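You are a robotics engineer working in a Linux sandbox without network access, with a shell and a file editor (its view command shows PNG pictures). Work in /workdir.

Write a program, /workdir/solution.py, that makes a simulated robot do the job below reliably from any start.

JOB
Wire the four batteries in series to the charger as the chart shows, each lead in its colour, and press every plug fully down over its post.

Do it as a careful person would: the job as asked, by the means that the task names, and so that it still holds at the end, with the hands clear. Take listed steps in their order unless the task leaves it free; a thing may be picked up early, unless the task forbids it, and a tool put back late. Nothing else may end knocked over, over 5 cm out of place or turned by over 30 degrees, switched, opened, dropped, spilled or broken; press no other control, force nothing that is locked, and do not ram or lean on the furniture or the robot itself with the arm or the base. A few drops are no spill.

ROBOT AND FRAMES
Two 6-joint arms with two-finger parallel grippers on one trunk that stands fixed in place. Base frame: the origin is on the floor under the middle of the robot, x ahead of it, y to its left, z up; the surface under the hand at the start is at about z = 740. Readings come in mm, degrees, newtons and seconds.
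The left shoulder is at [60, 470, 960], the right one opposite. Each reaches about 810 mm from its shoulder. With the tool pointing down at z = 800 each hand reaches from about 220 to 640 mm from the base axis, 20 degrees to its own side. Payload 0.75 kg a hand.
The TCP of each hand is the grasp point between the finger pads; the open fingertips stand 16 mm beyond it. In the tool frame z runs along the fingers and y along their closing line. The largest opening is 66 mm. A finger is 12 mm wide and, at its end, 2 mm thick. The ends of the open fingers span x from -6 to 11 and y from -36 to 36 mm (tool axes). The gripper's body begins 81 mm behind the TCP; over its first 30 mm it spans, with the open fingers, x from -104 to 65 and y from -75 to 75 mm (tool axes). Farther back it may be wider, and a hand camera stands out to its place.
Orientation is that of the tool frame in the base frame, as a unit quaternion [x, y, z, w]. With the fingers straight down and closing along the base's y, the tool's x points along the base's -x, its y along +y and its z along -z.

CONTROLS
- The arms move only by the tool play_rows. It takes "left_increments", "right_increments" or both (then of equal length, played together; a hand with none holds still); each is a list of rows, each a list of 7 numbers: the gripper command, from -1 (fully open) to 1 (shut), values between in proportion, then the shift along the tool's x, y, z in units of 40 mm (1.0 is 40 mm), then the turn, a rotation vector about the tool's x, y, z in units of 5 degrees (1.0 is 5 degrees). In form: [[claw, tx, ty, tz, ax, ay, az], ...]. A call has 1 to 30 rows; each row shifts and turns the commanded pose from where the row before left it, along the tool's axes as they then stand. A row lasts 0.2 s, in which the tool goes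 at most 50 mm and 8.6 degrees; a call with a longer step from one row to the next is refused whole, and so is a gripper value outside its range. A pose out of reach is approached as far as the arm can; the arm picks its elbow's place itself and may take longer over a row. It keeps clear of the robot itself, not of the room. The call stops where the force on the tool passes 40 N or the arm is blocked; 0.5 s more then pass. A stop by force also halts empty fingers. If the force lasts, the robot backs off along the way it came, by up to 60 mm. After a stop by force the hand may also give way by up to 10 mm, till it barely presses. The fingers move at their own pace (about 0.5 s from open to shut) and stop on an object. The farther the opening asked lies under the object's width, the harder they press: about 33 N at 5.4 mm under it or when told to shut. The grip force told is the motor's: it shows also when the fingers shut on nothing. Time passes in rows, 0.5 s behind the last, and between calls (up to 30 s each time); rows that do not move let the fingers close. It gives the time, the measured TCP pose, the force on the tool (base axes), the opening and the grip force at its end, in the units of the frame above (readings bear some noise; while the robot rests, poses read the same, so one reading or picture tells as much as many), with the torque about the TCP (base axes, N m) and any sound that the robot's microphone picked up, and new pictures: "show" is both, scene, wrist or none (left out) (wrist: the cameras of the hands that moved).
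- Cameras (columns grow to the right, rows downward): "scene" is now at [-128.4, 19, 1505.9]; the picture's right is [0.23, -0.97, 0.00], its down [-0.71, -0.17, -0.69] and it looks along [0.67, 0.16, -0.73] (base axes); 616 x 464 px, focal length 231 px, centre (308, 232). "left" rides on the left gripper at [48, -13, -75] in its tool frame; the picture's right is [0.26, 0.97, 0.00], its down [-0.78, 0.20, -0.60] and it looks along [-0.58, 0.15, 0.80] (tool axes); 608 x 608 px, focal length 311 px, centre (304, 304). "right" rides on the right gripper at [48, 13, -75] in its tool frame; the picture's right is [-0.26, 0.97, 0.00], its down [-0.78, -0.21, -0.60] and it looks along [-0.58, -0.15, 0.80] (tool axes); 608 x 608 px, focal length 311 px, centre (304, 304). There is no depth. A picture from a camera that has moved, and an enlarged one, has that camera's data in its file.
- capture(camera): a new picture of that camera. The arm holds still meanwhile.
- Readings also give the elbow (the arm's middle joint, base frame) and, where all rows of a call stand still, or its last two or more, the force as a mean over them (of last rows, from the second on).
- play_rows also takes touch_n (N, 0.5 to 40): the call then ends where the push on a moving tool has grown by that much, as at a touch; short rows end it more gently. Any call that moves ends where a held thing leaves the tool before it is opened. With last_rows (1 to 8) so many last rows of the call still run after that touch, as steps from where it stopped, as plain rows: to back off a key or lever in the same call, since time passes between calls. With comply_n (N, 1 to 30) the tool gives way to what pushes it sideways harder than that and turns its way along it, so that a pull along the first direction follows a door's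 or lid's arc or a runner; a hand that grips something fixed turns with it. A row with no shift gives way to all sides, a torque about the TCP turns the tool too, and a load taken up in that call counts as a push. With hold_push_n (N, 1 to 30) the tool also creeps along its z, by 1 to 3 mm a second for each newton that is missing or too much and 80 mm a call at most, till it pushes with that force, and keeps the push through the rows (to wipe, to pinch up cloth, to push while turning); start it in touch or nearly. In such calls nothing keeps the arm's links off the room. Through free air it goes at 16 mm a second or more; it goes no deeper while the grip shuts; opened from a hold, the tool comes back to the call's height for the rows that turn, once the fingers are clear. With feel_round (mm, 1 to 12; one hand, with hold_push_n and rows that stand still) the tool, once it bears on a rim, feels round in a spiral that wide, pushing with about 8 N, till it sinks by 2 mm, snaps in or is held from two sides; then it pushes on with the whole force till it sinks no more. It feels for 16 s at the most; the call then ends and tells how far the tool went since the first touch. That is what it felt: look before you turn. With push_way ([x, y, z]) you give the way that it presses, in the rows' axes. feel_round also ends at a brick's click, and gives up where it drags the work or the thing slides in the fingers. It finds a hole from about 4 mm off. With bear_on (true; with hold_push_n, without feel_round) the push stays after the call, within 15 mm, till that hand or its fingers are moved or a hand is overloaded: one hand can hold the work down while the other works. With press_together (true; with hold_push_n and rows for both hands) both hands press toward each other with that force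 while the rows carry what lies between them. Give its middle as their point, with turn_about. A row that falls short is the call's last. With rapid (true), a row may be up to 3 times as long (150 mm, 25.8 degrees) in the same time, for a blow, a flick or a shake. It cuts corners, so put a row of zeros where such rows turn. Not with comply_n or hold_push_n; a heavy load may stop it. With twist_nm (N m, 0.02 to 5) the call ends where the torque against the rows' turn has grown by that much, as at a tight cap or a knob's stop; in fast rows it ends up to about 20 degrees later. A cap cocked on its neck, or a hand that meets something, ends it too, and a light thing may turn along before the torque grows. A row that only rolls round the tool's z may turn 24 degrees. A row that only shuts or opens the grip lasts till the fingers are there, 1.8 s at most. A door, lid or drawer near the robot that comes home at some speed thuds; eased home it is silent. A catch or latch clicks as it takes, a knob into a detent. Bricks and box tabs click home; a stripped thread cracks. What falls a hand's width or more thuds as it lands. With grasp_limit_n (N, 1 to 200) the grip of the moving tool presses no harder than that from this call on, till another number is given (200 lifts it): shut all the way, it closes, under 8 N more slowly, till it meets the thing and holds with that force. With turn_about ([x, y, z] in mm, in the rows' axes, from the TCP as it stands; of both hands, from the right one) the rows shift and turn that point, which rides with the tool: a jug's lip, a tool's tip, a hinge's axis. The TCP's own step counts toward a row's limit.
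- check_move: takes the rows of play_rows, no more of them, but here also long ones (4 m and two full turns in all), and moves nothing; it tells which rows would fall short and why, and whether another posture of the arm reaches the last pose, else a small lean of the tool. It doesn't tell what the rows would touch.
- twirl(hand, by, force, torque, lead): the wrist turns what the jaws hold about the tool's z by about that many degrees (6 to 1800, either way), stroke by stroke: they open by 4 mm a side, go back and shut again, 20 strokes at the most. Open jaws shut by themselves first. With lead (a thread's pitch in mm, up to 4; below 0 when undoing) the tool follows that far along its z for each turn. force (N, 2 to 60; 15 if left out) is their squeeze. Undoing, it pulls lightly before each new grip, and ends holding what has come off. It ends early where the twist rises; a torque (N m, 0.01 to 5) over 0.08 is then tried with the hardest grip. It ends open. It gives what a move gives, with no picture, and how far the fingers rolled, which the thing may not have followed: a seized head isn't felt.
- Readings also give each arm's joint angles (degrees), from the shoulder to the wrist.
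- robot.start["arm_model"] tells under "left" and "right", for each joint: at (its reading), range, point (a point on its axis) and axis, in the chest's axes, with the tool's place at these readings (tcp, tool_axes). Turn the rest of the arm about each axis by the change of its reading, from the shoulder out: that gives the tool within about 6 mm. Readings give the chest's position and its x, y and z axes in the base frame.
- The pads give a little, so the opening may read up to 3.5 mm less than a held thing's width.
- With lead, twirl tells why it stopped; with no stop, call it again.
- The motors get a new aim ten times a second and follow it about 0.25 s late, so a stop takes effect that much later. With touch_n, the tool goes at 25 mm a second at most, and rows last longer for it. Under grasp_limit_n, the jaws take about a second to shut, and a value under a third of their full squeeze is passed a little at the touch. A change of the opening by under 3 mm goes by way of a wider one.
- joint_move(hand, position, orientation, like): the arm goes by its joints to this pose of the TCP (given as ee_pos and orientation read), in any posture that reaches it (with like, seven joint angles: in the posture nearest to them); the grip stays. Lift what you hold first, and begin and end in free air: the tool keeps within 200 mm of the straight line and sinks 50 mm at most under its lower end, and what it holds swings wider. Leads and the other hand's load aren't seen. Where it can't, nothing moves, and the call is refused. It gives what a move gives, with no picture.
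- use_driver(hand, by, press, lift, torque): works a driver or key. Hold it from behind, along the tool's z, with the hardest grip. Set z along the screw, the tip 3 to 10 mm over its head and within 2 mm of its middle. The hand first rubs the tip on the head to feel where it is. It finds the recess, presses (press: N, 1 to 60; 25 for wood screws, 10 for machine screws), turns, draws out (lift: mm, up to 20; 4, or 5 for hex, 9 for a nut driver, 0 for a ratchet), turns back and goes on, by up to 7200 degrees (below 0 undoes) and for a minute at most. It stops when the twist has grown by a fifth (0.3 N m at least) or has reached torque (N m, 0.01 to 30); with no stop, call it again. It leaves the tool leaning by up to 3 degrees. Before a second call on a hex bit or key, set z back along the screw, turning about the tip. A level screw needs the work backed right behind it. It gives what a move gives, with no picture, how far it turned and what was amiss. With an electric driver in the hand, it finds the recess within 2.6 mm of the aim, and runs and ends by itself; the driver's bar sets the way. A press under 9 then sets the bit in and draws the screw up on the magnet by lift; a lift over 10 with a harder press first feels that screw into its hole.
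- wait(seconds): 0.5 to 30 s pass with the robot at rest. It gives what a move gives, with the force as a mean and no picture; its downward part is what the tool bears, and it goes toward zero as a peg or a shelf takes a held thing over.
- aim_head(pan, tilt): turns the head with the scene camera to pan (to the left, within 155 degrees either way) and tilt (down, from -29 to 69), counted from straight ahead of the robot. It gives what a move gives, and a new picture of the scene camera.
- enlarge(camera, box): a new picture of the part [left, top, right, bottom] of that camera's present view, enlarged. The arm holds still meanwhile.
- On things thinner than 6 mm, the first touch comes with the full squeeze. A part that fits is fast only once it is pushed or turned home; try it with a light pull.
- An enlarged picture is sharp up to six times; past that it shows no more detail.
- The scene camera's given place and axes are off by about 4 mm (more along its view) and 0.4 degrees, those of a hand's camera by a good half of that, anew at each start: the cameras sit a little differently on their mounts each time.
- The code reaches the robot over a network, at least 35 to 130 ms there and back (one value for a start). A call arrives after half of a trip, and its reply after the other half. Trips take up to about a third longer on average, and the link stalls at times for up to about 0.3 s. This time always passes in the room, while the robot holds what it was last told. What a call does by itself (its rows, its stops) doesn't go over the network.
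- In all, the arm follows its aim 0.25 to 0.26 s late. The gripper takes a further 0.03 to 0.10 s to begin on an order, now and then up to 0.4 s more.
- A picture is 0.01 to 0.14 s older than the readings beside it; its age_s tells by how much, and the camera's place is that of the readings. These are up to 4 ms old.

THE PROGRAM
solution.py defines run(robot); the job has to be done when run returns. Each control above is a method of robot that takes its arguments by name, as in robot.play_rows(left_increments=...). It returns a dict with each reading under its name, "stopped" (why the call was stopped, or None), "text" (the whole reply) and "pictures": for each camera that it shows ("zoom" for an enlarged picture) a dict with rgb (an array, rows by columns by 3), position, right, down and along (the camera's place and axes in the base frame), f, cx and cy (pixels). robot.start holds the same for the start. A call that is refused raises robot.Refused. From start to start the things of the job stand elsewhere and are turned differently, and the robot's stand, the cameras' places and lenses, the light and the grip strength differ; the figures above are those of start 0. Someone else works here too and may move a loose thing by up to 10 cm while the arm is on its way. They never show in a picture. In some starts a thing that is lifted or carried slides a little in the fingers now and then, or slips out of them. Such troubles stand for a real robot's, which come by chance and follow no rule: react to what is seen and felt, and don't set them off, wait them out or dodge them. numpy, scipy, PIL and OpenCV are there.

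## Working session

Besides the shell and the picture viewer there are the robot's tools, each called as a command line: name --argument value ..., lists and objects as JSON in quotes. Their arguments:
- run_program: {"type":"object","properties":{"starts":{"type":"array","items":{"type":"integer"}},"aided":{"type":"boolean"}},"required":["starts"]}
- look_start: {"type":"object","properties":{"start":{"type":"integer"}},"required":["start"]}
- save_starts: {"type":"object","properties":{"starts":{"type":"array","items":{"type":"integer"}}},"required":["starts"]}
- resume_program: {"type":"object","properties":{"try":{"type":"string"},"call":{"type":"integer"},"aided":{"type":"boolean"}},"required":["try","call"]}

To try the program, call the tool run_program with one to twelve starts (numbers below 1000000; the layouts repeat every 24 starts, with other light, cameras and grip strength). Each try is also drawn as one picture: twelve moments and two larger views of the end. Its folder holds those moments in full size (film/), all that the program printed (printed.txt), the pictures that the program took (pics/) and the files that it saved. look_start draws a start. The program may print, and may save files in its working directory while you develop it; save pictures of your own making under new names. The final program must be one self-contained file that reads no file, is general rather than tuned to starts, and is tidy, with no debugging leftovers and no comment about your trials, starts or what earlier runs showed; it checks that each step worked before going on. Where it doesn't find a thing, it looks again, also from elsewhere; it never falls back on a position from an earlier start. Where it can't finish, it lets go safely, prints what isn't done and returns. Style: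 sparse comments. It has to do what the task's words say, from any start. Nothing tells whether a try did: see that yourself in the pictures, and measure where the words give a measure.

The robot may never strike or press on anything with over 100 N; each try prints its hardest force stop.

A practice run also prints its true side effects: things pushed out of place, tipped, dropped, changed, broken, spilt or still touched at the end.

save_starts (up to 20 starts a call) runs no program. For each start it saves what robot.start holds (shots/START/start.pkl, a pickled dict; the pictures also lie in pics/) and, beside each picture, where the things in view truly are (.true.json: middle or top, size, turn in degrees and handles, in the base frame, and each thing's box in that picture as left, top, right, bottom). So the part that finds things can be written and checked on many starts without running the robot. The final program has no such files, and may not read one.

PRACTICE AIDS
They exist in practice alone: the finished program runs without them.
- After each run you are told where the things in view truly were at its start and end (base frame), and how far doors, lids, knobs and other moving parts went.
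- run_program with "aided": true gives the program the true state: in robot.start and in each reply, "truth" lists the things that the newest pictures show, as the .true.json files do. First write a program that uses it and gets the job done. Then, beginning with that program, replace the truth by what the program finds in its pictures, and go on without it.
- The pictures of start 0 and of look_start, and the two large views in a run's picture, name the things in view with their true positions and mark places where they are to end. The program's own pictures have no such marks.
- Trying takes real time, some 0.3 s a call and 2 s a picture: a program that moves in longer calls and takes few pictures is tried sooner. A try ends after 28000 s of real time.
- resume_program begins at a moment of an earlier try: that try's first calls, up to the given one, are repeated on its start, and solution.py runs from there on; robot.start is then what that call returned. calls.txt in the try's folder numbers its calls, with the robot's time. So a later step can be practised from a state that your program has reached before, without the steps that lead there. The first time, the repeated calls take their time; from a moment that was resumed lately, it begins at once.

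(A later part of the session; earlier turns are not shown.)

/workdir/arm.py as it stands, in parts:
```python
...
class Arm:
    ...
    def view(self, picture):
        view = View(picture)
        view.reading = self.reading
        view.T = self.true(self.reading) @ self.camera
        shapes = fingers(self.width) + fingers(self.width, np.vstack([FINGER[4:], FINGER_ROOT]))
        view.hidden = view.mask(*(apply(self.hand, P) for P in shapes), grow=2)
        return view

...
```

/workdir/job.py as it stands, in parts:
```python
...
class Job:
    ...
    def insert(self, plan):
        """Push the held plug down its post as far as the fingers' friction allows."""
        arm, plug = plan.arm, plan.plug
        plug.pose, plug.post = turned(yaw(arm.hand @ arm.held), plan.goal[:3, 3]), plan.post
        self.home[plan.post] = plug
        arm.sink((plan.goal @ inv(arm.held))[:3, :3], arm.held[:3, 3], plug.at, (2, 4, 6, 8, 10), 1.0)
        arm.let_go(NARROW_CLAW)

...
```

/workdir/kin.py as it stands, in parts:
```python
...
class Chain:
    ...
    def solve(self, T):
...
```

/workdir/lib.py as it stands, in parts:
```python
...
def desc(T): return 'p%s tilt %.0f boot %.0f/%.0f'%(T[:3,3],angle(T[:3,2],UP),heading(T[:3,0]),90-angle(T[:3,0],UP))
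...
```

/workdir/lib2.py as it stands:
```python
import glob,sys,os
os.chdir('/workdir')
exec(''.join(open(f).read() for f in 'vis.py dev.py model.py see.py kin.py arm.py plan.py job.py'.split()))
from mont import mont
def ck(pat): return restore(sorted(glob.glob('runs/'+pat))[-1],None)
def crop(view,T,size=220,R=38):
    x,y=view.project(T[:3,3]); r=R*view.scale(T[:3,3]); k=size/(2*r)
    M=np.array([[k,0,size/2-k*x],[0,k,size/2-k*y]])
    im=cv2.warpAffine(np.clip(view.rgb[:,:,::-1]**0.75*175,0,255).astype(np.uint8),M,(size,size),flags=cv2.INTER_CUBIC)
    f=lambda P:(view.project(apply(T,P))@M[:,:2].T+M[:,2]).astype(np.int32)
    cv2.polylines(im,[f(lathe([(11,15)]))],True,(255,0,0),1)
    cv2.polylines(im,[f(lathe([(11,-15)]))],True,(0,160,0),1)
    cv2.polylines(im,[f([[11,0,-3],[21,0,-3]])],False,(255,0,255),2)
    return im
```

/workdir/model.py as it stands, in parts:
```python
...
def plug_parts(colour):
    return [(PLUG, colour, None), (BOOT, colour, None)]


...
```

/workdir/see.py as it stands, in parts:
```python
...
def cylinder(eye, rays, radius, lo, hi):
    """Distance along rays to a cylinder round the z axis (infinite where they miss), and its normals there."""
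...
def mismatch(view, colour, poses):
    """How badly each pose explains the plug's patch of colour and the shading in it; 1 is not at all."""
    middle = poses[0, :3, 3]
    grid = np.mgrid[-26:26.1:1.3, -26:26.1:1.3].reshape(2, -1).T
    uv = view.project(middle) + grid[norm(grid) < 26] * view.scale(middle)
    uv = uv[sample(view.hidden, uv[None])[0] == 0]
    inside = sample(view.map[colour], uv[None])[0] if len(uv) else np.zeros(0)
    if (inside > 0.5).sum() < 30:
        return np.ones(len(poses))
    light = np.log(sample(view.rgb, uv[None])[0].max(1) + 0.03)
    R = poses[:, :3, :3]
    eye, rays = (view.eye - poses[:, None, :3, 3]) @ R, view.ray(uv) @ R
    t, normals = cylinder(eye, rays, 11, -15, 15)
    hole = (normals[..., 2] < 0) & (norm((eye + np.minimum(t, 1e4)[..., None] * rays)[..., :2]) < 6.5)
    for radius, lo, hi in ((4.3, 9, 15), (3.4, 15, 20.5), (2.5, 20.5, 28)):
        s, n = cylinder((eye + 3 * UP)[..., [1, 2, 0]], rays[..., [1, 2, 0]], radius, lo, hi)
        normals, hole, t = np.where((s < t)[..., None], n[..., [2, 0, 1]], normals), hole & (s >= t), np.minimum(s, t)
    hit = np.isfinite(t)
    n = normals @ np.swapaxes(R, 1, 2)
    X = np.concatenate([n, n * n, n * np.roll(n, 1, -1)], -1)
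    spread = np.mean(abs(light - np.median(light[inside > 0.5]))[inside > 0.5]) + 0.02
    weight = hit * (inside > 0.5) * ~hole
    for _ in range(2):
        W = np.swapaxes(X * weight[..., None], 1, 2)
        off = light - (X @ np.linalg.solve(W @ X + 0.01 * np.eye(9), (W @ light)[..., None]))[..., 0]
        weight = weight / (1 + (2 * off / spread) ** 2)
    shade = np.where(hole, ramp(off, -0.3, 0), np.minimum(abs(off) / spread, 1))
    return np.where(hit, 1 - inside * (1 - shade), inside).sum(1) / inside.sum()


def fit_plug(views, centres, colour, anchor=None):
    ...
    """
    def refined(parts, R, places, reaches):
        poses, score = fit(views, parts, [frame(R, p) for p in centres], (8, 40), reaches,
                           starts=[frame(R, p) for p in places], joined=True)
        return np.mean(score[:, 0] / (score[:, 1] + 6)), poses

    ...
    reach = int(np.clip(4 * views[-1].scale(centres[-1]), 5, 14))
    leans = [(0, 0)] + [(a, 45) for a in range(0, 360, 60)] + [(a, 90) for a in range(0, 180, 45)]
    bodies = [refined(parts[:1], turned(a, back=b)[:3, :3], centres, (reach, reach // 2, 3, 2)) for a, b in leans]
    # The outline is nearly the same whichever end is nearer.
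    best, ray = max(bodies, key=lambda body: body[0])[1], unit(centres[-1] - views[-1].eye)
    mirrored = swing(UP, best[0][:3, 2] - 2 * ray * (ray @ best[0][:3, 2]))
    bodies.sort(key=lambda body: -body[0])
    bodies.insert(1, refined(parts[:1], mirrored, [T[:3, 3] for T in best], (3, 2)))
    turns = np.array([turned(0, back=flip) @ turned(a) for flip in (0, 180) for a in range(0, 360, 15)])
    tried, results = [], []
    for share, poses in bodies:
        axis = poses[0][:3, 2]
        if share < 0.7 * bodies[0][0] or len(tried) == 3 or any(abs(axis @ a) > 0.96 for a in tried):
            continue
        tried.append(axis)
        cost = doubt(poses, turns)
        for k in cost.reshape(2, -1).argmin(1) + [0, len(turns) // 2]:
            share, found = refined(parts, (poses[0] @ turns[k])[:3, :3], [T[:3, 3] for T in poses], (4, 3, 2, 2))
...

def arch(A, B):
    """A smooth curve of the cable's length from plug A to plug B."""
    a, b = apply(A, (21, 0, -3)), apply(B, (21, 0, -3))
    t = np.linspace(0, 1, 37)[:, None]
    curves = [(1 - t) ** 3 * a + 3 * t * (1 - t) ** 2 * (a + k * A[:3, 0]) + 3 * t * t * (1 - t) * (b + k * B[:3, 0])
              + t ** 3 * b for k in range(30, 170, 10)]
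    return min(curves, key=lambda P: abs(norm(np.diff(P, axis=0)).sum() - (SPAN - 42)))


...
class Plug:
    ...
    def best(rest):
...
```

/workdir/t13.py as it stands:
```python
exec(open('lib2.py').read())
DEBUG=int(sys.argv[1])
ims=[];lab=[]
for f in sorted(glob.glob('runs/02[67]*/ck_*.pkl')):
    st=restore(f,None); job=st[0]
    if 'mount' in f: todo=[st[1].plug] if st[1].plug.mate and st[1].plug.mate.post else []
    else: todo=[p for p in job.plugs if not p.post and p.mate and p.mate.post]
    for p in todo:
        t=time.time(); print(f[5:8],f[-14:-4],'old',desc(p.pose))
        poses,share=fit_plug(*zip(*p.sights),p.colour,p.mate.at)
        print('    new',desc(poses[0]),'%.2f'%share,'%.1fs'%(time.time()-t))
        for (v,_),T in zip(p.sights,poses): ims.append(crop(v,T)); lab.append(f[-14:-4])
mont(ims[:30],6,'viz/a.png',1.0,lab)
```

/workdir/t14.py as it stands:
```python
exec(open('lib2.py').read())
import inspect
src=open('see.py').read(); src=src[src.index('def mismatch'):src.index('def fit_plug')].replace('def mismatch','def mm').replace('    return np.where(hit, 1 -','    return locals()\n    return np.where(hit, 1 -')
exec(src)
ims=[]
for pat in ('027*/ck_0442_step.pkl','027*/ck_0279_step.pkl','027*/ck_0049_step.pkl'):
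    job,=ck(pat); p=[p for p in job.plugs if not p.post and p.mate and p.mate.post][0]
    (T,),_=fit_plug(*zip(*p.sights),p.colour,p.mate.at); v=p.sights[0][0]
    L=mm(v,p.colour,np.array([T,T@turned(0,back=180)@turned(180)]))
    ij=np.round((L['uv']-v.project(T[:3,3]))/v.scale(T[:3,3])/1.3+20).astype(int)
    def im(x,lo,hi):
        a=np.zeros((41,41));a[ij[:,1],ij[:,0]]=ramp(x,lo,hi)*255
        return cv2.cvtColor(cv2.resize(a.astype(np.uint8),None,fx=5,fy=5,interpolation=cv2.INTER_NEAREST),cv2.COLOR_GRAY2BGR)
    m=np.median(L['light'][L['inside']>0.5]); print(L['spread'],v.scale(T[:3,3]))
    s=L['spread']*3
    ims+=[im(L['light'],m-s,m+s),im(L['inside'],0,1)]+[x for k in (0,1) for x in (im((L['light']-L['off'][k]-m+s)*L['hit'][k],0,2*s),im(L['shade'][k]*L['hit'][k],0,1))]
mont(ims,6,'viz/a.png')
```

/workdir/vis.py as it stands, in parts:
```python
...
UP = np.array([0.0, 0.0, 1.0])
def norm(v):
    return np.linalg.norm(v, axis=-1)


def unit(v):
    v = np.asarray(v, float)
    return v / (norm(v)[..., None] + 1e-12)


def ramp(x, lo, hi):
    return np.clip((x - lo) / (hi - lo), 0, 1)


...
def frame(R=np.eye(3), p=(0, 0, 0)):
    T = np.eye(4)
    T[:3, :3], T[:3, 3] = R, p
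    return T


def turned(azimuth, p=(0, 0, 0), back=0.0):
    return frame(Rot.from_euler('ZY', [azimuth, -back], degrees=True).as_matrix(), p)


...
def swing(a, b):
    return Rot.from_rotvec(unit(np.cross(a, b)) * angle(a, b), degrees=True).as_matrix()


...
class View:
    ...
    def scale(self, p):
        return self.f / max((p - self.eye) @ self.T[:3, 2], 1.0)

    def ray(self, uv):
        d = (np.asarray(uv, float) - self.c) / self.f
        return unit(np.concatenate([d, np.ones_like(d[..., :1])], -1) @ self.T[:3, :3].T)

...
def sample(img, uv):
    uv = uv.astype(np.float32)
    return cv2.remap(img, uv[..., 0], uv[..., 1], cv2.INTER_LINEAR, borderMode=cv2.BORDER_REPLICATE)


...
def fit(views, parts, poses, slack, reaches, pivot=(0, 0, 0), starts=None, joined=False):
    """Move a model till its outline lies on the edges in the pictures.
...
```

View /workdir/viz/a.png

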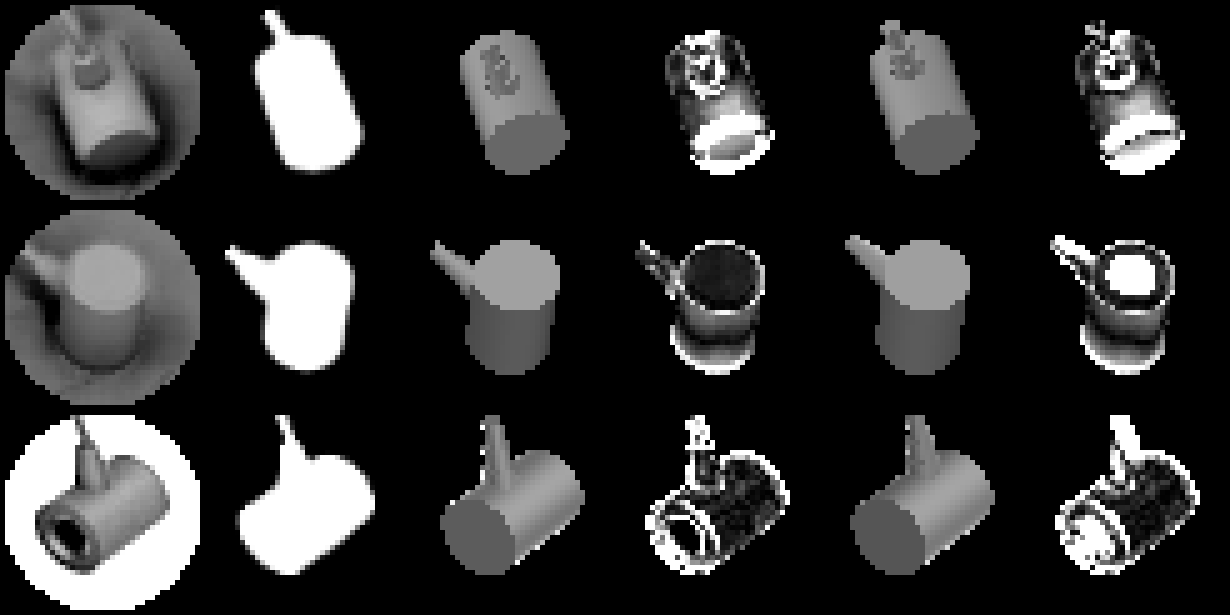

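```bash
cd /workdir && python3 - <<'E'
s=open('see.py').read()
a=s.index('    R = poses[:, :3, :3]\n'); b=s.index('def fit_plug')
s=s[:a]+'''    inner = sample(cv2.erode(view.map[colour], np.ones((3, 3))), uv[None])[0] > 0.5
    R = poses[:, :3, :3]
    eye, rays = (view.eye - poses[:, None, :3, 3]) @ R, view.ray(uv) @ R
    t, normals = cylinder(eye, rays, 11, -15, 15)
    P = eye + np.minimum(t, 1e4)[..., None] * rays
    r = norm(P[..., :2])
    hole, rim = (P[..., 2] < -14.9) & (r < 5.5), (abs(P[..., 2]) > 13) & (r > 9)
    rim |= (P[..., 2] < -14.9) & (abs(r - 6.5) < 1)
    for radius, lo, hi in ((4.3, 9, 15), (3.4, 15, 20.5), (2.5, 20.5, 28)):
        s, n = cylinder((eye + 3 * UP)[..., [1, 2, 0]], rays[..., [1, 2, 0]], radius, lo, hi)
        normals = np.where((s < t)[..., None], n[..., [2, 0, 1]], normals)
        hole, rim, t = hole & (s >= t), rim & (s >= t), np.minimum(s, t)
    hit = np.isfinite(t)
    # Brightness goes with the way a surface faces, and falls toward the table.
    n = normals @ np.swapaxes(R, 1, 2)
    h = np.where(hit, view.eye[2] + np.minimum(t, 1e4) * view.ray(uv)[:, 2] - middle[2], 0)[..., None] / 15
    X = np.concatenate([n, n * n, n * np.roll(n, 1, -1), h, h * h], -1)
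    spread = np.mean(abs(light - np.median(light[inside > 0.5]))[inside > 0.5]) + 0.02
    weight = hit * inner * ~hole * ~rim
    for _ in range(2):
        W = np.swapaxes(X * weight[..., None], 1, 2)
        off = light - (X @ np.linalg.solve(W @ X + 0.05 * np.eye(11), (W @ light)[..., None]))[..., 0]
        weight = weight / (1 + (off / spread) ** 2)
    shade = np.where(hole, ramp(off, -0.2, 0), 1 - np.exp(-(1.6 * off / spread) ** 2))
    shade = np.where(inner & ~rim, shade, 0.25)
    return np.where(hit, 1 - inside * (1 - shade), inside).sum(1) / inside.sum()


'''+s[b:]
open('see.py','w').write(s)
E
python3 t13.py 2 | awk '/old/{print $1,$2; next} /new/{print; next} {printf "   %s(%s %s)", $3, $(NF-2), $NF}' | cut -c1-230; python3 t14.py
```

```text
026 _0061_step
   0.307(22 -11/9)   0.465(158 2/12)   0.098(96 24/68)   0.214(85 32/55)   0.364(36 149/24)   0.473(144 122/33)    new p[ 479.8 -324.6  752.1] tilt 96 boot 24/68 0.79 0.6s
026 _0090_step
   0.079(97 23/67)   0.209(84 31/54)   0.338(22 138/3)   0.514(158 145/-0)   0.394(36 150/24)   0.459(145 140/28)    new p[ 479.9 -324.6  752.2] tilt 97 boot 23/67 0.81 0.4s
026 _0119_step
   0.307(22 -10/10)   0.465(158 2/13)   0.089(97 23/67)   0.204(84 31/54)   0.262(74 122/74)   0.220(104 63/64)    new p[ 479.8 -324.6  752.4] tilt 97 boot 23/67 0.81 0.5s
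026 _0149_step
   0.301(23 -9/11)   0.465(157 5/14)   0.092(97 24/66)   0.200(84 31/51)   0.250(75 95/73)   0.219(104 61/63)    new p[ 479.9 -324.5  752.4] tilt 97 boot 24/66 0.80 0.3s
027 _0049_step
   0.085(97 30/58)   0.193(85 35/44)   0.262(20 -1/12)   0.438(159 13/16)   0.338(36 146/27)   0.478(145 127/31)    new p[ 479.7 -326.3  752.4] tilt 97 boot 30/58 0.78 0.3s
027 0064_mount
   0.142(90 37/59)   0.274(91 -148/83)   0.205(90 38/80)   0.281(107 64/56)    new p[ 481.9 -327.7  749.8] tilt 90 boot 37/59 0.77 0.8s
027 _0150_step
   0.015(105 34/10)   0.114(74 39/-8)   0.174(33 47/31)   0.373(148 69/32)   0.032(88 31/8)   0.117(74 40/-9)    new p[ 402.9 -170.7  753. ] tilt 105 boot 34/10 0.75 0.3s
027 _0163_step
   0.002(88 28/11)   0.113(75 37/-5)   0.216(46 42/33)   0.412(144 69/36)   0.167(33 40/29)   0.387(147 64/33)    new p[ 399.3 -173.7  752.1] tilt 88 boot 28/11 0.73 0.4s
027 0174_mount
   -0.019(88 29/13)   0.130(93 29/-20)    new p[ 399.6 -173.8  751.9] tilt 88 boot 29/13 0.73 0.3s
027 _0261_step
   -0.000(91 21/35)   0.049(90 23/-11)   0.176(57 20/29)   0.373(126 65/52)   0.213(70 30/11)   0.078(110 22/30)    new p[ 406.7 -111.4  748.8] tilt 91 boot 21/35 0.72 0.4s
027 _0279_step
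   -0.060(2 44/1)   0.203(179 53/0)   0.187(111 65/33)   0.059(69 71/24)    new p[393.3 -83.7 754.9] tilt 2 boot 44/1 0.79 0.3s
027 0291_mount
   -0.050(0 43/-0)   0.237(180 60/-0)    new p[395.1 -84.1 752.5] tilt 0 boot 43/-0 0.79 0.3s
027 _0382_step
   0.216(15 26/-13)   0.351(166 38/-13)   0.207(105 18/75)   0.255(76 -9/74)   0.278(101 139/68)   0.347(80 168/78)    new p[345.1  56.7 755.3] tilt 105 boot 18/75 0.76 0.4s
027 _0394_step
   0.204(16 16/-13)   0.357(165 46/-15)   0.237(103 86/58)   0.157(77 50/75)   0.456(36 -49/-10)   0.537(144 -30/-22)    new p[346.6  57.  752.1] tilt 77 boot 50/75 0.77 0.3s
027 _0442_step
   0.210(18 24/-16)   0.373(163 32/-17)   0.199(99 65/76)   0.245(81 89/62)   0.392(18 141/1)   0.392(161 -5/-14)    new p[361.6  61.8 751.2] tilt 99 boot 65/76 0.74 0.3s
027 _0459_step
   0.269(17 53/-17)   0.397(163 -12/-9)   0.234(101 79/67)   0.235(80 74/71)   0.402(37 168/30)   0.564(144 -37/-17)    new p[358.9  61.5 755.4] tilt 101 boot 79/67 0.74 0.3s
0.1321211 1.155634542775127
0.17275465 1.1319459719442762
0.19925591 1.0627408569696544
```

View /workdir/viz/a.png

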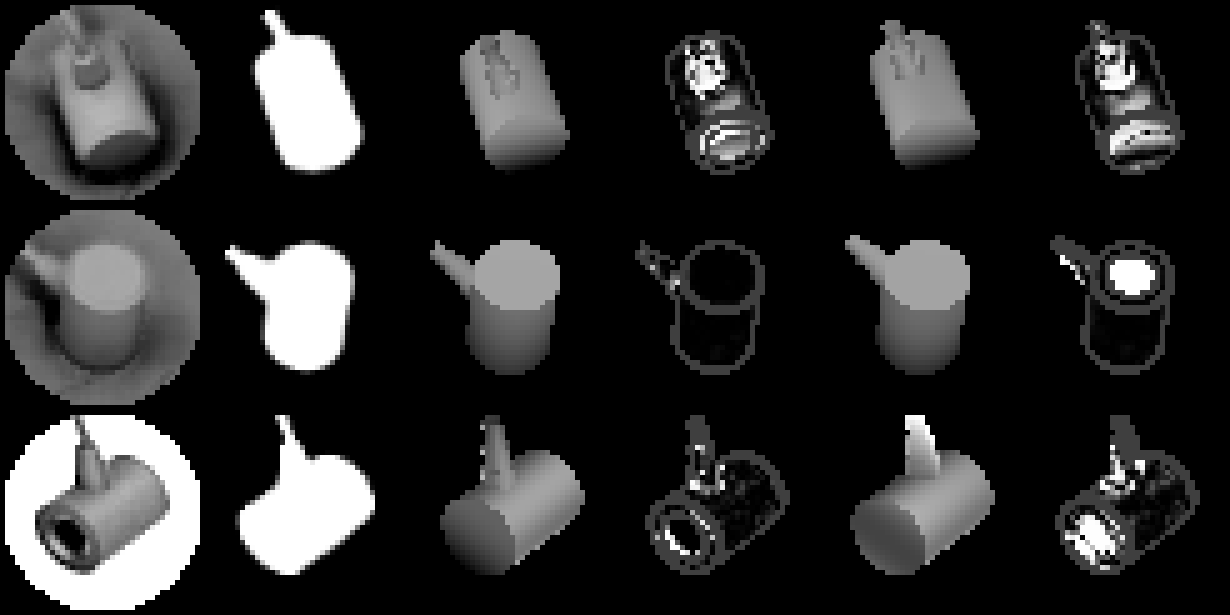

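```bash
cd /workdir && python3 - <<'E'
s=open('see.py').read()
a=s.index('    def refined(parts, R'); b=s.index('def arch(')
s=s[:a]+'''    def refined(parts, R, near, reaches, slack=40):
        poses, score = fit(views, parts, [frame(R, p) for p in centres], (8, slack), reaches,
                           starts=[frame(R, T[:3, 3]) for T in near], joined=True)
        return np.mean(score[:, 0] / (score[:, 1] + 6)), poses

    def doubt(poses, turns):
        turn = poses[0] @ turns
        cost = np.mean([mismatch(view, colour, T @ turns) for view, T in zip(views, poses)], 0)
        cost += 0.3 * ramp(turn[:, 2, 0], -0.35, -0.6) + 0.1 * ramp(turn[:, 2, 2], -0.3, -0.7)
        if anchor is not None:
            cost += 0.1 * ramp(turn[:, :3, 0] @ unit(anchor - centres[0]), 0.3, -0.3)
        return cost - 0.02 * (turn[:, 2, 2] > 0.98) - 0.02 * (abs(turn[:, 2, 2]) < 0.05)

    parts = plug_parts(colour)
    reach = int(np.clip(4 * views[-1].scale(centres[-1]), 5, 14))
    leans = [(0, 0)] + [(a, 45) for a in range(0, 360, 60)] + [(a, 90) for a in range(0, 180, 45)]
    bodies = [refined(parts[:1], turned(a, back=b)[:3, :3], [frame(p=p) for p in centres], (reach, reach // 2, 3, 2))
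              for a, b in leans]
    bodies.sort(key=lambda body: -body[0])
    # The outline is nearly the same whichever end is nearer.
    (share, best), ray = bodies[0], unit(centres[-1] - views[-1].eye)
    bodies.insert(1, refined(parts[:1], swing(UP, best[0][:3, 2] - 2 * ray * (ray @ best[0][:3, 2])), best, (3, 2)))
    distinct = []
    for _, poses in (body for body in bodies if body[0] > 0.7 * share or body is bodies[0]):
        if all(abs(poses[0][:3, 2] @ other[0][:3, 2]) < 0.96 for other in distinct):
            distinct.append(poses)
    turns = np.array([turned(0, back=flip) @ turned(a) for flip in (0, 180) for a in range(0, 360, 15)])
    results = []
    for poses in distinct[:3]:
        slack = 40
        if abs(poses[0][2, 2]) < 0.35:
            slack = 0.5
            poses = refined(parts[:1], swing(UP, poses[0][:3, 2] * [1, 1, 0]), poses, (3, 2), slack)[1]
        cost = doubt(poses, turns)
        for k in cost.reshape(2, -1).argmin(1) + [0, len(turns) // 2]:
            share, found = refined(parts, (poses[0] @ turns[k])[:3, :3], poses, (4, 3, 2, 2), slack)
            results.append((doubt(found, turns[:1])[0] - 0.3 * share, found, share))
            if DEBUG > 1: print('      %.3f %.2f %.3f' % (results[-1][0] + 0.3 * share, share, results[-1][0]), desc(found[0]))
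    return min(results, key=lambda result: result[0])[1:]


'''+s[b:]
s=s.replace("for a in range(0, 360, 15)])\n    results","for a in range(0, 360, 10)])\n    results")
open('see.py','w').write(s)
E
python3 t13.py 2 | awk '/old/{print $1,$2; next} /new/{print; next} {printf "   %s(%s %s)", $3, $(NF-2), $NF}' | cut -c1-230
```

```text
026 _0061_step
   0.307(22 -11/9)   0.539(159 155/-4)   0.105(90 39/70)   0.204(90 39/60)   0.346(36 141/28)   0.447(145 137/29)    new p[ 481.1 -325.4  750.5] tilt 90 boot 39/70 0.72 1.0s
026 _0090_step
   0.093(90 39/71)   0.204(90 39/61)   0.311(22 -10/10)   0.459(158 2/13)   0.352(35 142/26)   0.464(144 119/34)    new p[ 481.2 -325.4  750.6] tilt 90 boot 39/71 0.73 0.7s
026 _0119_step
   0.350(23 140/4)   0.465(158 2/13)   0.094(90 38/71)   0.207(90 39/61)   0.196(90 31/69)   0.276(90 31/49)    new p[ 481.3 -325.3  750.6] tilt 90 boot 38/71 0.73 0.7s
026 _0149_step
   0.302(23 -9/11)   0.466(157 5/14)   0.086(90 38/72)   0.203(90 38/52)   0.196(90 30/70)   0.269(90 30/50)    new p[ 481.3 -325.2  750.6] tilt 90 boot 38/72 0.74 0.7s
027 _0049_step
   0.098(90 40/60)   0.187(90 40/50)   0.262(20 -1/12)   0.438(159 13/15)   0.338(36 146/27)   0.439(146 8/1)    new p[ 481.2 -327.2  750.8] tilt 90 boot 40/60 0.70 0.6s
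027 0064_mount
   0.125(90 38/62)   0.244(90 -143/88)   0.132(90 37/64)   0.258(90 38/84)    new p[ 482.2 -327.8  749.5] tilt 90 boot 38/62 0.76 1.3s
027 _0150_step
   0.095(90 37/13)   0.162(90 37/-17)   0.173(33 47/31)   0.373(148 69/32)   -0.007(90 29/1)   0.078(90 29/-19)    new p[ 404.  -171.1  751.5] tilt 90 boot 29/1 0.69 0.6s
027 _0163_step
   -0.017(90 28/12)   0.049(90 28/-18)   0.216(46 42/33)   0.412(144 69/36)   0.167(33 40/29)   0.387(147 64/33)    new p[ 399.7 -173.9  751.4] tilt 90 boot 28/12 0.73 0.6s
027 0174_mount
   -0.037(90 30/10)   0.106(90 30/-20)    new p[ 399.8 -173.9  751.6] tilt 90 boot 30/10 0.72 0.6s
027 _0261_step
   -0.023(90 22/38)   0.029(90 22/-12)   0.173(57 20/30)   0.351(123 78/56)   0.212(90 33/23)   0.172(90 33/53)    new p[ 406.3 -111.3  749.5] tilt 90 boot 22/38 0.72 0.7s
027 _0279_step
   -0.060(2 44/1)   0.202(179 53/0)   0.188(111 65/33)   0.059(69 71/24)    new p[393.3 -83.7 754.9] tilt 2 boot 44/1 0.79 0.5s
027 0291_mount
   -0.050(0 43/-0)   0.237(180 60/-0)    new p[395.  -84.  752.5] tilt 0 boot 43/-0 0.79 0.6s
027 _0382_step
   0.224(15 -3/-8)   0.360(165 -1/-9)   0.330(90 107/73)   0.187(90 107/83)   0.190(90 -68/89)   0.312(90 110/81)    new p[347.   56.9 751.3] tilt 90 boot 107/83 0.64 0.6s
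027 _0394_step
   0.234(16 42/-15)   0.310(165 14/-13)   0.291(90 106/74)   0.162(90 106/84)   0.450(34 -10/-28)   0.537(144 -35/-19)    new p[348.5  57.1 748.9] tilt 90 boot 106/84 0.65 0.6s
027 _0442_step
   0.218(17 41/-17)   0.388(163 33/-17)   0.233(90 -72/87)   0.139(90 107/83)   0.392(18 141/1)   0.412(163 -12/-10)    new p[362.9  61.9 748.2] tilt 90 boot 107/83 0.72 0.7s
027 _0459_step
   0.224(16 36/-16)   0.393(164 35/-16)   0.264(90 -72/87)   0.161(90 107/83)   0.462(36 -125/34)   0.555(144 -37/-17)    new p[360.3  61.6 752.1] tilt 90 boot 107/83 0.67 0.7s
```

```bash
cd /workdir && ls && wc -l vis.py dev.py model.py see.py kin.py arm.py plan.py job.py && cat mk.sh
```

```text
arm.py
arm_v1.py
ba.pkl
ba.py
ba2.py
ba3.pkl
ba3.py
base.py
dbg.py
dev.py
exp.py
exp2.py
exp3.py
expA.py
expB.py
expC.py
expD.py
expE.py
job.py
job_v1.py
kin.py
last.py
lay.py
lg.sh
lib.py
lib2.py
log.txt
mk.sh
model.py
mont.py
pics
pk.py
plan.py
plan_v1.py
probe.py
runs
see.py
shots
sm.sh
solution.py
st.py
start0
survey.py
t1.py
t10.py
t11.py
t12.py
t13.py
t14.py
t2.py
t3.py
t4.py
t5.py
t6.py
t7.py
t8.py
t9.py
u.py
vis.py
viz
  283 vis.py
   35 dev.py
   65 model.py
  267 see.py
   51 kin.py
  238 arm.py
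  236 plan.py
  379 job.py
 1554 total
cat vis.py dev.py model.py see.py kin.py arm.py plan.py job.py > solution.py
```

```bash
cd /workdir && cat vis.py dev.py model.py
```

```text
from itertools import combinations

import cv2
import numpy as np
from scipy.spatial.transform import Rotation as Rot

# ---------------------------------------------------------------- geometry (mm, degrees, 4x4 poses)

UP = np.array([0.0, 0.0, 1.0])


def norm(v):
    return np.linalg.norm(v, axis=-1)


def unit(v):
    v = np.asarray(v, float)
    return v / (norm(v)[..., None] + 1e-12)


def ramp(x, lo, hi):
    return np.clip((x - lo) / (hi - lo), 0, 1)


def wrap(a):
    return (a + 180) % 360 - 180


def heading(v):
    return np.degrees(np.arctan2(v[..., 1], v[..., 0]))


def toward(azimuth):
    return turned(azimuth)[:3, 0]


def angle(a, b):
    return np.degrees(np.arccos(np.clip(unit(a) @ unit(b), -1, 1)))


def frame(R=np.eye(3), p=(0, 0, 0)):
    T = np.eye(4)
    T[:3, :3], T[:3, 3] = R, p
    return T


def turned(azimuth, p=(0, 0, 0), back=0.0):
    return frame(Rot.from_euler('ZY', [azimuth, -back], degrees=True).as_matrix(), p)


def ori(azimuth=0.0, tilt=0.0):
    """The tool pointing down, its tip swung by tilt toward azimuth."""
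    return Rot.from_euler('ZY', [azimuth, 180 - tilt], degrees=True).as_matrix()


def swing(a, b):
    return Rot.from_rotvec(unit(np.cross(a, b)) * angle(a, b), degrees=True).as_matrix()


def inv(T):
    return frame(T[:3, :3].T, -T[:3, :3].T @ T[:3, 3])


def apply(T, P):
    return np.asarray(P, float) @ T[:3, :3].T + T[:3, 3]


def shifted(T, d):
    return frame(T[:3, :3], T[:3, 3] + d)


def between(A, B, t):
    turn = Rot.from_matrix(A[:3, :3].T @ B[:3, :3]).as_rotvec()
    return frame(A[:3, :3] @ Rot.from_rotvec(turn * t).as_matrix(), A[:3, 3] + (B[:3, 3] - A[:3, 3]) * t)


def gap(A, B):
    return norm(A[:3, 3] - B[:3, 3]), np.degrees(Rot.from_matrix(A[:3, :3].T @ B[:3, :3]).magnitude())


def lathe(profile, n=36):
    around = np.arange(n) * 2 * np.pi / n
    return np.array([[r * np.cos(a), r * np.sin(a), z] for r, z in profile for a in around])


def box(x0, x1, y0, y1, z0, z1):
    return np.array([[x, y, z] for x in (x0, x1) for y in (y0, y1) for z in (z0, z1)], float)


def bevelled(a, b, z0, z1, c):
    return np.vstack([box(c - a, a - c, c - b, b - c, z0, z1), box(-a, a, c - b, b - c, z0 + c, z1 - c),
                      box(c - a, a - c, -b, b, z0 + c, z1 - c)])


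def lattice(x0, x1, y0, y1, z0, z1, step=26):
    axes = [np.linspace(a, b, int(np.ceil((b - a) / step)) + 1) for a, b in ((x0, x1), (y0, y1), (z0, z1))]
    return np.stack(np.meshgrid(*axes), -1).reshape(-1, 3)


# ---------------------------------------------------------------- fitting shapes to pictures

class View:
    """A white-balanced picture with its camera."""

    def __init__(self, pic):
        R = Rot.from_matrix(np.column_stack([pic['right'], pic['down'], pic['along']])).as_matrix()
        self.T = frame(R, pic['position'])
        self.f = float(pic['f'])
        self.c = np.array([pic['cx'], pic['cy']], float) - 0.5
        rgb = np.asarray(pic['rgb'])[:, :, :3].astype(np.float32)
        self.h, self.w = rgb.shape[:2]
        px = rgb[::4, ::4].reshape(-1, 3)
        hi, lo = px.max(1), px.min(1)
        pale = px[(hi - lo < 0.38 * hi) & (hi > 0.55 * np.percentile(hi, 90))]
        grey = np.median(pale, 0) if len(pale) > 50 else np.full(3, 150.0)
        self.rgb = rgb / grey.astype(np.float32)
        self.hidden = np.zeros((self.h, self.w), np.uint8)
        r, g, b = cv2.split(cv2.GaussianBlur(self.rgb, (0, 0), 0.7))
        hi = np.maximum(np.maximum(r, g), b)
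        level = hi + 0.08
        sat = (hi - np.minimum(np.minimum(r, g), b)) / level
        self.map = {
            'green': ramp((g - np.maximum(r, b)) / level, 0.10, 0.30),
            'red': ramp((r - np.maximum(g, b)) / level, 0.32, 0.50),
            'yellow': ramp((np.minimum(r, g) - b) / level, 0.22, 0.42) * ramp((r - g) / level, -0.15, -0.05),
            'black': ramp(hi, 0.50, 0.32) * ramp(sat, 0.38, 0.22),
            'grey': ramp(hi, 0.36, 0.52) * ramp(sat, 0.42, 0.22)}

    @property
    def eye(self):
        return self.T[:3, 3]

    def project(self, P):
        Q = (P - self.eye) @ self.T[:3, :3]
        return Q[..., :2] / np.maximum(Q[..., 2:], 1.0) * self.f + self.c

    def scale(self, p):
        return self.f / max((p - self.eye) @ self.T[:3, 2], 1.0)

    def ray(self, uv):
        d = (np.asarray(uv, float) - self.c) / self.f
        return unit(np.concatenate([d, np.ones_like(d[..., :1])], -1) @ self.T[:3, :3].T)

    def on_plane(self, uv, z):
        d = self.ray(uv)
        return self.eye + d * (z - self.eye[2]) / d[..., 2:]

    def mask(self, *bodies, grow=0):
        mask = np.zeros_like(self.hidden)
        for P in bodies:
            P = P[(P - self.eye) @ self.T[:3, 2] > 4]
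            if len(P) > 2:
                hull = cv2.convexHull(np.clip(self.project(P) * 4, -2e4, 2e4).astype(np.int32))
                cv2.fillConvexPoly(mask, hull, 1, shift=2)
                if grow:
                    cv2.polylines(mask, [hull], True, 1, 2 * grow, shift=2)
        return mask


def sample(img, uv):
    uv = uv.astype(np.float32)
    return cv2.remap(img, uv[..., 0], uv[..., 1], cv2.INTER_LINEAR, borderMode=cv2.BORDER_REPLICATE)


def outline(view, P, spacing=3.0):
    """Points on the silhouette of the convex body P, and their outward normals in the picture."""
    if ((P - view.eye) @ view.T[:3, 2]).min() < 15:
        return np.zeros((0, 3)), np.zeros((0, 2))
    uv = view.project(P)
    this = cv2.convexHull(uv.astype(np.float32), returnPoints=False)[:, 0]
    following = np.roll(this, -1)
    edge = uv[following] - uv[this]
    length = norm(edge) + 1e-9
    ends = np.cumsum(length)
    n = int(np.clip(ends[-1] / spacing, 8, 300))
    s = (np.arange(n) + 0.5) * ends[-1] / n
    k = np.searchsorted(ends, s)
    t = (1 - (ends[k] - s) / length[k])[:, None]
    points = P[this[k]] * (1 - t) + P[following[k]] * t
    normals = unit(edge[k][:, ::-1] * [1, -1])
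    return points, normals * np.sign(np.sum(normals * (view.project(points) - uv[this].mean(0)), 1))[:, None]


def find_edges(view, uv, normals, inside, outside, reach):
    """Offset along each normal to the nearest step out of the inside colour, and its strength."""
    steps = np.arange(-reach - 4, reach + 5)
    grid = uv[:, None] + steps[None, :, None] * normals[:, None]

    def fall(colour):
        m = sample(view.map[colour], grid)
        return (m[:, 1:-7] + m[:, 2:-6] + m[:, 3:-5] - m[:, 5:-3] - m[:, 6:-2] - m[:, 7:-1]) / 3

    score = np.minimum(fall(inside), -fall(outside)) if outside else fall(inside)
    blocked = sample(view.hidden, grid)
    score *= (blocked[:, 1:-7] == 0) & (blocked[:, 7:-1] == 0)
    offsets = steps[4:-4]
    best = np.argmax(score * (1 - 0.4 * (offsets / (reach + 1)) ** 2), 1)
    at = uv + offsets[best][:, None] * normals
    fine = np.arange(-3, 3.01, 0.5)
    profile = sample(view.rgb, at[:, None] + fine[None, :, None] * normals[:, None])
    slope = np.einsum('nkc,nc->nk', np.diff(profile, axis=1), profile[:, -1] - profile[:, 0])
    slope = np.maximum(slope, 0) ** 2 + 1e-12
    shift = slope @ (fine[:-1] + 0.25) / slope.sum(1)
    return offsets[best] + shift, ramp(score[np.arange(len(uv)), best], 0.3, 0.6)


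def match(view, parts, T, pivot, reach, joined):
    """Edge offsets along the model's outline, their weights, and how they change with its pose."""
    found = [np.zeros((0, 8))]
    bodies = [apply(T, part[0]) for part in parts]
    for body, (_, inside, outside) in zip(bodies, parts):
        points, normals = outline(view, body)
        uv = view.project(points)
        keep = (uv > 4).all(1) & (uv < [view.w - 5, view.h - 5]).all(1)
        if keep.any():
            keep &= sample(view.hidden, uv[None])[0] == 0
        for other in bodies if joined else ():
            if other is not body:
                hull = cv2.convexHull(view.project(other).astype(np.float32))
                keep &= np.array([cv2.pointPolygonTest(hull, tuple(p), True) < -1.5 for p in uv], bool)
        if keep.any():
            points, normals = points[keep], normals[keep]
            offset, weight = find_edges(view, uv[keep], normals, inside, outside, reach)
            q = (points - view.eye) @ view.T[:3, :3]
            push = np.column_stack([normals, -np.sum(normals * q[:, :2], 1) / q[:, 2]]) * view.f / q[:, 2:]
            push = push @ view.T[:3, :3].T
            found.append(np.column_stack([push, np.cross(points - pivot, push), offset, weight]))
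    found = np.vstack(found)
    return found[:, :6], found[:, 6], found[:, 7]


def fit(views, parts, poses, slack, reaches, pivot=(0, 0, 0), starts=None, joined=False):
    """Move a model till its outline lies on the edges in the pictures.

    It has one orientation, but a place of its own in each view. slack is how far (mm, degrees) it may
    be from the given poses. Returns the new poses and, for each view, the points matched and looked for.
    """
    n = len(views)
    now = list(starts or poses)
    prior = np.diag(np.append(np.full(3 * n, slack[0]), np.radians(np.ones(3) * slack[1])) ** -2.0)
    for reach in reaches:
        centres = [apply(T, pivot) for T in now]
        terms = [match(view, parts, T, c, reach, joined) for view, T, c in zip(views, now, centres)]
        J = np.vstack([np.hstack([np.kron(np.eye(n)[i], t[0][:, :3]), t[0][:, 3:]]) for i, t in enumerate(terms)])
        offset, weight = (np.concatenate([t[k] for t in terms]) for k in (1, 2))
        drift = np.concatenate([c - apply(T, pivot) for c, T in zip(centres, poses)]
                               + [Rot.from_matrix(now[0][:3, :3] @ poses[0][:3, :3].T).as_rotvec()])
        step = np.zeros(3 * n + 3)
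        for width in reach / np.arange(1, 5):
            trust = weight / (1 + ((offset - J @ step) / max(width, 0.6)) ** 2) ** 2
            step = np.linalg.solve(J.T @ (J * trust[:, None]) + prior, J.T @ (trust * offset) - prior @ drift)
        R = Rot.from_rotvec(step[-3:]).as_matrix()
        now = [frame(R, c + d - R @ c) @ T for T, c, d in zip(now, centres, step.reshape(-1, 3))]
    hits = np.split(weight * np.exp(-(offset - J @ step) ** 2), np.cumsum([len(t[1]) for t in terms])[:-1])
    return now, np.array([[h.sum(), len(h)] for h in hits])


def align(view, parts, T, span):
    """Turn T about the camera to where, within span pixels, its edges match best."""
    size, pad = 2 * span + 1, 2 * span + 8
    soft = {name: np.pad(cv2.GaussianBlur(view.map[name], (0, 0), 1.5) * (view.hidden == 0), pad)
            for name in {name for part in parts for name in part[1:] if name}}

    def window(name, p):
        x, y = np.round(p).astype(int) + pad - span
        return soft[name][y:y + size, x:x + size]

    score, spots = np.zeros((size, size), np.float32), []
    for P, inside, outside in parts:
        points, normals = outline(view, apply(T, P), 5)
        for p, n in zip(view.project(points), 3 * normals):
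            if -span < p[0] < view.w + span and -span < p[1] < view.h + span:
                score += window(inside, p - n) * (window(outside, p + n) if outside else 1 - window(inside, p + n))
                spots.append(p)
    if not spots:
        return T
    k = np.arange(-span, span + 1) / span
    score *= 1 - 0.15 * (k[:, None] ** 2 + k[None] ** 2)
    y, x = np.unravel_index(score.argmax(), score.shape)
    middle = np.median(spots, 0)
    R = swing(view.ray(middle), view.ray(middle + [x - span, y - span]))
    return frame(R, view.eye - R @ view.eye) @ T


DEBUG = 1
STEPS = 20
RESUME = None
import time, pickle, io, gzip
np.set_printoptions(precision=1, suppress=True, linewidth=220)
LOG = open('log.txt', 'w')
CALLS = [0]
def log(*a):
    print('%4d' % CALLS[0], *a, file=LOG, flush=True)
def desc(T): return 'p%s tilt %.0f boot %.0f/%.0f' % (T[:3, 3], angle(T[:3, 2], UP), heading(T[:3, 0]), 90 - angle(T[:3, 0], UP))
class Counting:
    def __init__(self, robot): self.r = robot; self.start = robot.start; self.Refused = robot.Refused
    def __getattr__(self, name):
        def call(**k):
            out = getattr(self.r, name)(**k); CALLS[0] += 1
            return out
        return call
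_view_init = View.__init__
def _init(self, pic): _view_init(self, pic); self._pic = pic
def _get(self): return {k: v for k, v in self.__dict__.items() if k not in ('rgb', 'map')}
def _set(self, s): _view_init(self, s['_pic']); self.__dict__.update(s)
View.__init__, View.__getstate__, View.__setstate__ = _init, _get, _set
def checkpoint(tag, *state):
    class P(pickle.Pickler):
        def persistent_id(self, o):
            if isinstance(o, Counting): return 'robot'
            if isinstance(o, type) and globals().get(o.__name__) is o and o.__module__ == View.__module__: return o.__name__
            if o is state[0].planner.tables: return 'tables'
    with open('ck_%04d_%s.pkl' % (CALLS[0], tag), 'wb') as f: P(f).dump((CALLS[0], state))
def restore(path, robot):
    class U(pickle.Unpickler):
        def persistent_load(self, name): return robot if name == 'robot' else {} if name == 'tables' else globals()[name]
    CALLS[0], state = U(open(path, 'rb')).load()
    return state

# ---------------------------------------------------------------- the things

TABLE = 740.0
EDGE = 280.0  # x of the table's front edge
TOP = 93.0  # battery lids above the table
SEAT = TOP + 17  # middle of a plug that is home
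SPAN = 220.0  # a stretched lead, from plug to plug

# The rack's frame: origin on the table under its middle, x to the rear, y to the left.
BATTERIES = (142.5, 47.5, -47.5, -142.5)
POSTS = {'charger +': (0.0, 235.0), 'charger -': (0.0, -235.0),
         **{f'{n} {sign}': (x, y) for n, y in enumerate(BATTERIES, 1) for sign, x in (('-', -42.0), ('+', 42.0))}}

# The chart, from right to left so that no lead arches over a post still to be used; nearer post first.
CHART = [('black', 'charger -', '4 -'), ('yellow', '3 -', '4 +'), ('yellow', '2 -', '3 +'),
         ('yellow', '1 -', '2 +'), ('red', 'charger +', '1 +')]

BLOCKS = np.array([[-56, 56, -177, 177, 0, TOP], [-10, 10, -205, 205, 0, TOP + 5], [-23, 23, 214, 256, 0, TOP],
                   [-23, 23, -256, -214, 0, TOP], [110, 260, -125, 125, 0, 85], [-66, 66, -190, 190, 0, 19],
                   [-72, 72, -276, 276, 0, 4]])


def rack_parts():
    """Convex parts of the rack, each with its colour and the colour around it."""
    post = lathe([(4.96, 2), (4.96, 13.9), (4.35, 15.3), (2.9, 15.95)], 24)
    collar = lathe([(12.4, 0), (12.4, 1.95)])
    marks = (box(-40.5, -35.8, -28.4, -18.8, 0, 0), box(37.8, 48, -24.9, -22.5, 0, 0),
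             box(41.7, 44.1, -28.9, -18.6, 0, 0), box(-55.4, -55.4, -17.1, 17.1, -62.4, -27.9),
             box(-9.2, 8.4, -34, 34, 2.9, 3.6))
    parts = [(post + [x, y, TOP], 'grey', None) for x, y in POSTS.values()]
    for y in BATTERIES:
        lid = np.array([0, y, TOP])
        parts += [(collar + lid + [-42, 0, 0], 'black', 'green'), (collar + lid + [42, 0, 0], 'red', 'green'),
                  (bevelled(55.5, 34.35, -25, 0, 1.8) + lid, 'green', None)]
        parts += [(mark + lid, 'grey', 'green') for mark in marks]
    return parts + [(box(-22.5, -22.5, -244, -226, TOP - 30.1, TOP - 21.5), 'grey', 'black')]


RACK = rack_parts()

# A plug's frame: origin in its middle, z to its top, x along the boot where the cable leaves it.
PLUG = lathe([(10.4, -15), (11, -14.2), (11, 13.2), (10.5, 14.5), (9.2, 15)])
BOOT = lathe([(4.7, 9), (3.0, 20.5)], 16)[:, [2, 0, 1]] - [0, 0, 3]

FINGER = np.array([[x, y, 15.67] for x in (-4.8, 5.16) for y in (0.05, 1.64)]
                  + [[x, y, -32] for x in (-21.19, 15.28) for y in (4.41, 20.81)])
FINGER_ROOT = np.array([[x, y, z] for x, z in ((-28, -50), (22, -48), (20, -62), (-20, -62)) for y in (5.5, 32)])


def fingers(width, shape=FINGER):
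    return [(shape + [0, width / 2, 0]) * [1, side, 1] for side in (1, -1)]


def plug_parts(colour):
    return [(PLUG, colour, None), (BOOT, colour, None)]


def seat(post, boot=0.0):
    return turned(boot, (*POSTS[post], SEAT))


def resting_height(plug):
    return TABLE + 15 * abs(plug[2, 2]) + 11 * norm(plug[:2, 2])
```

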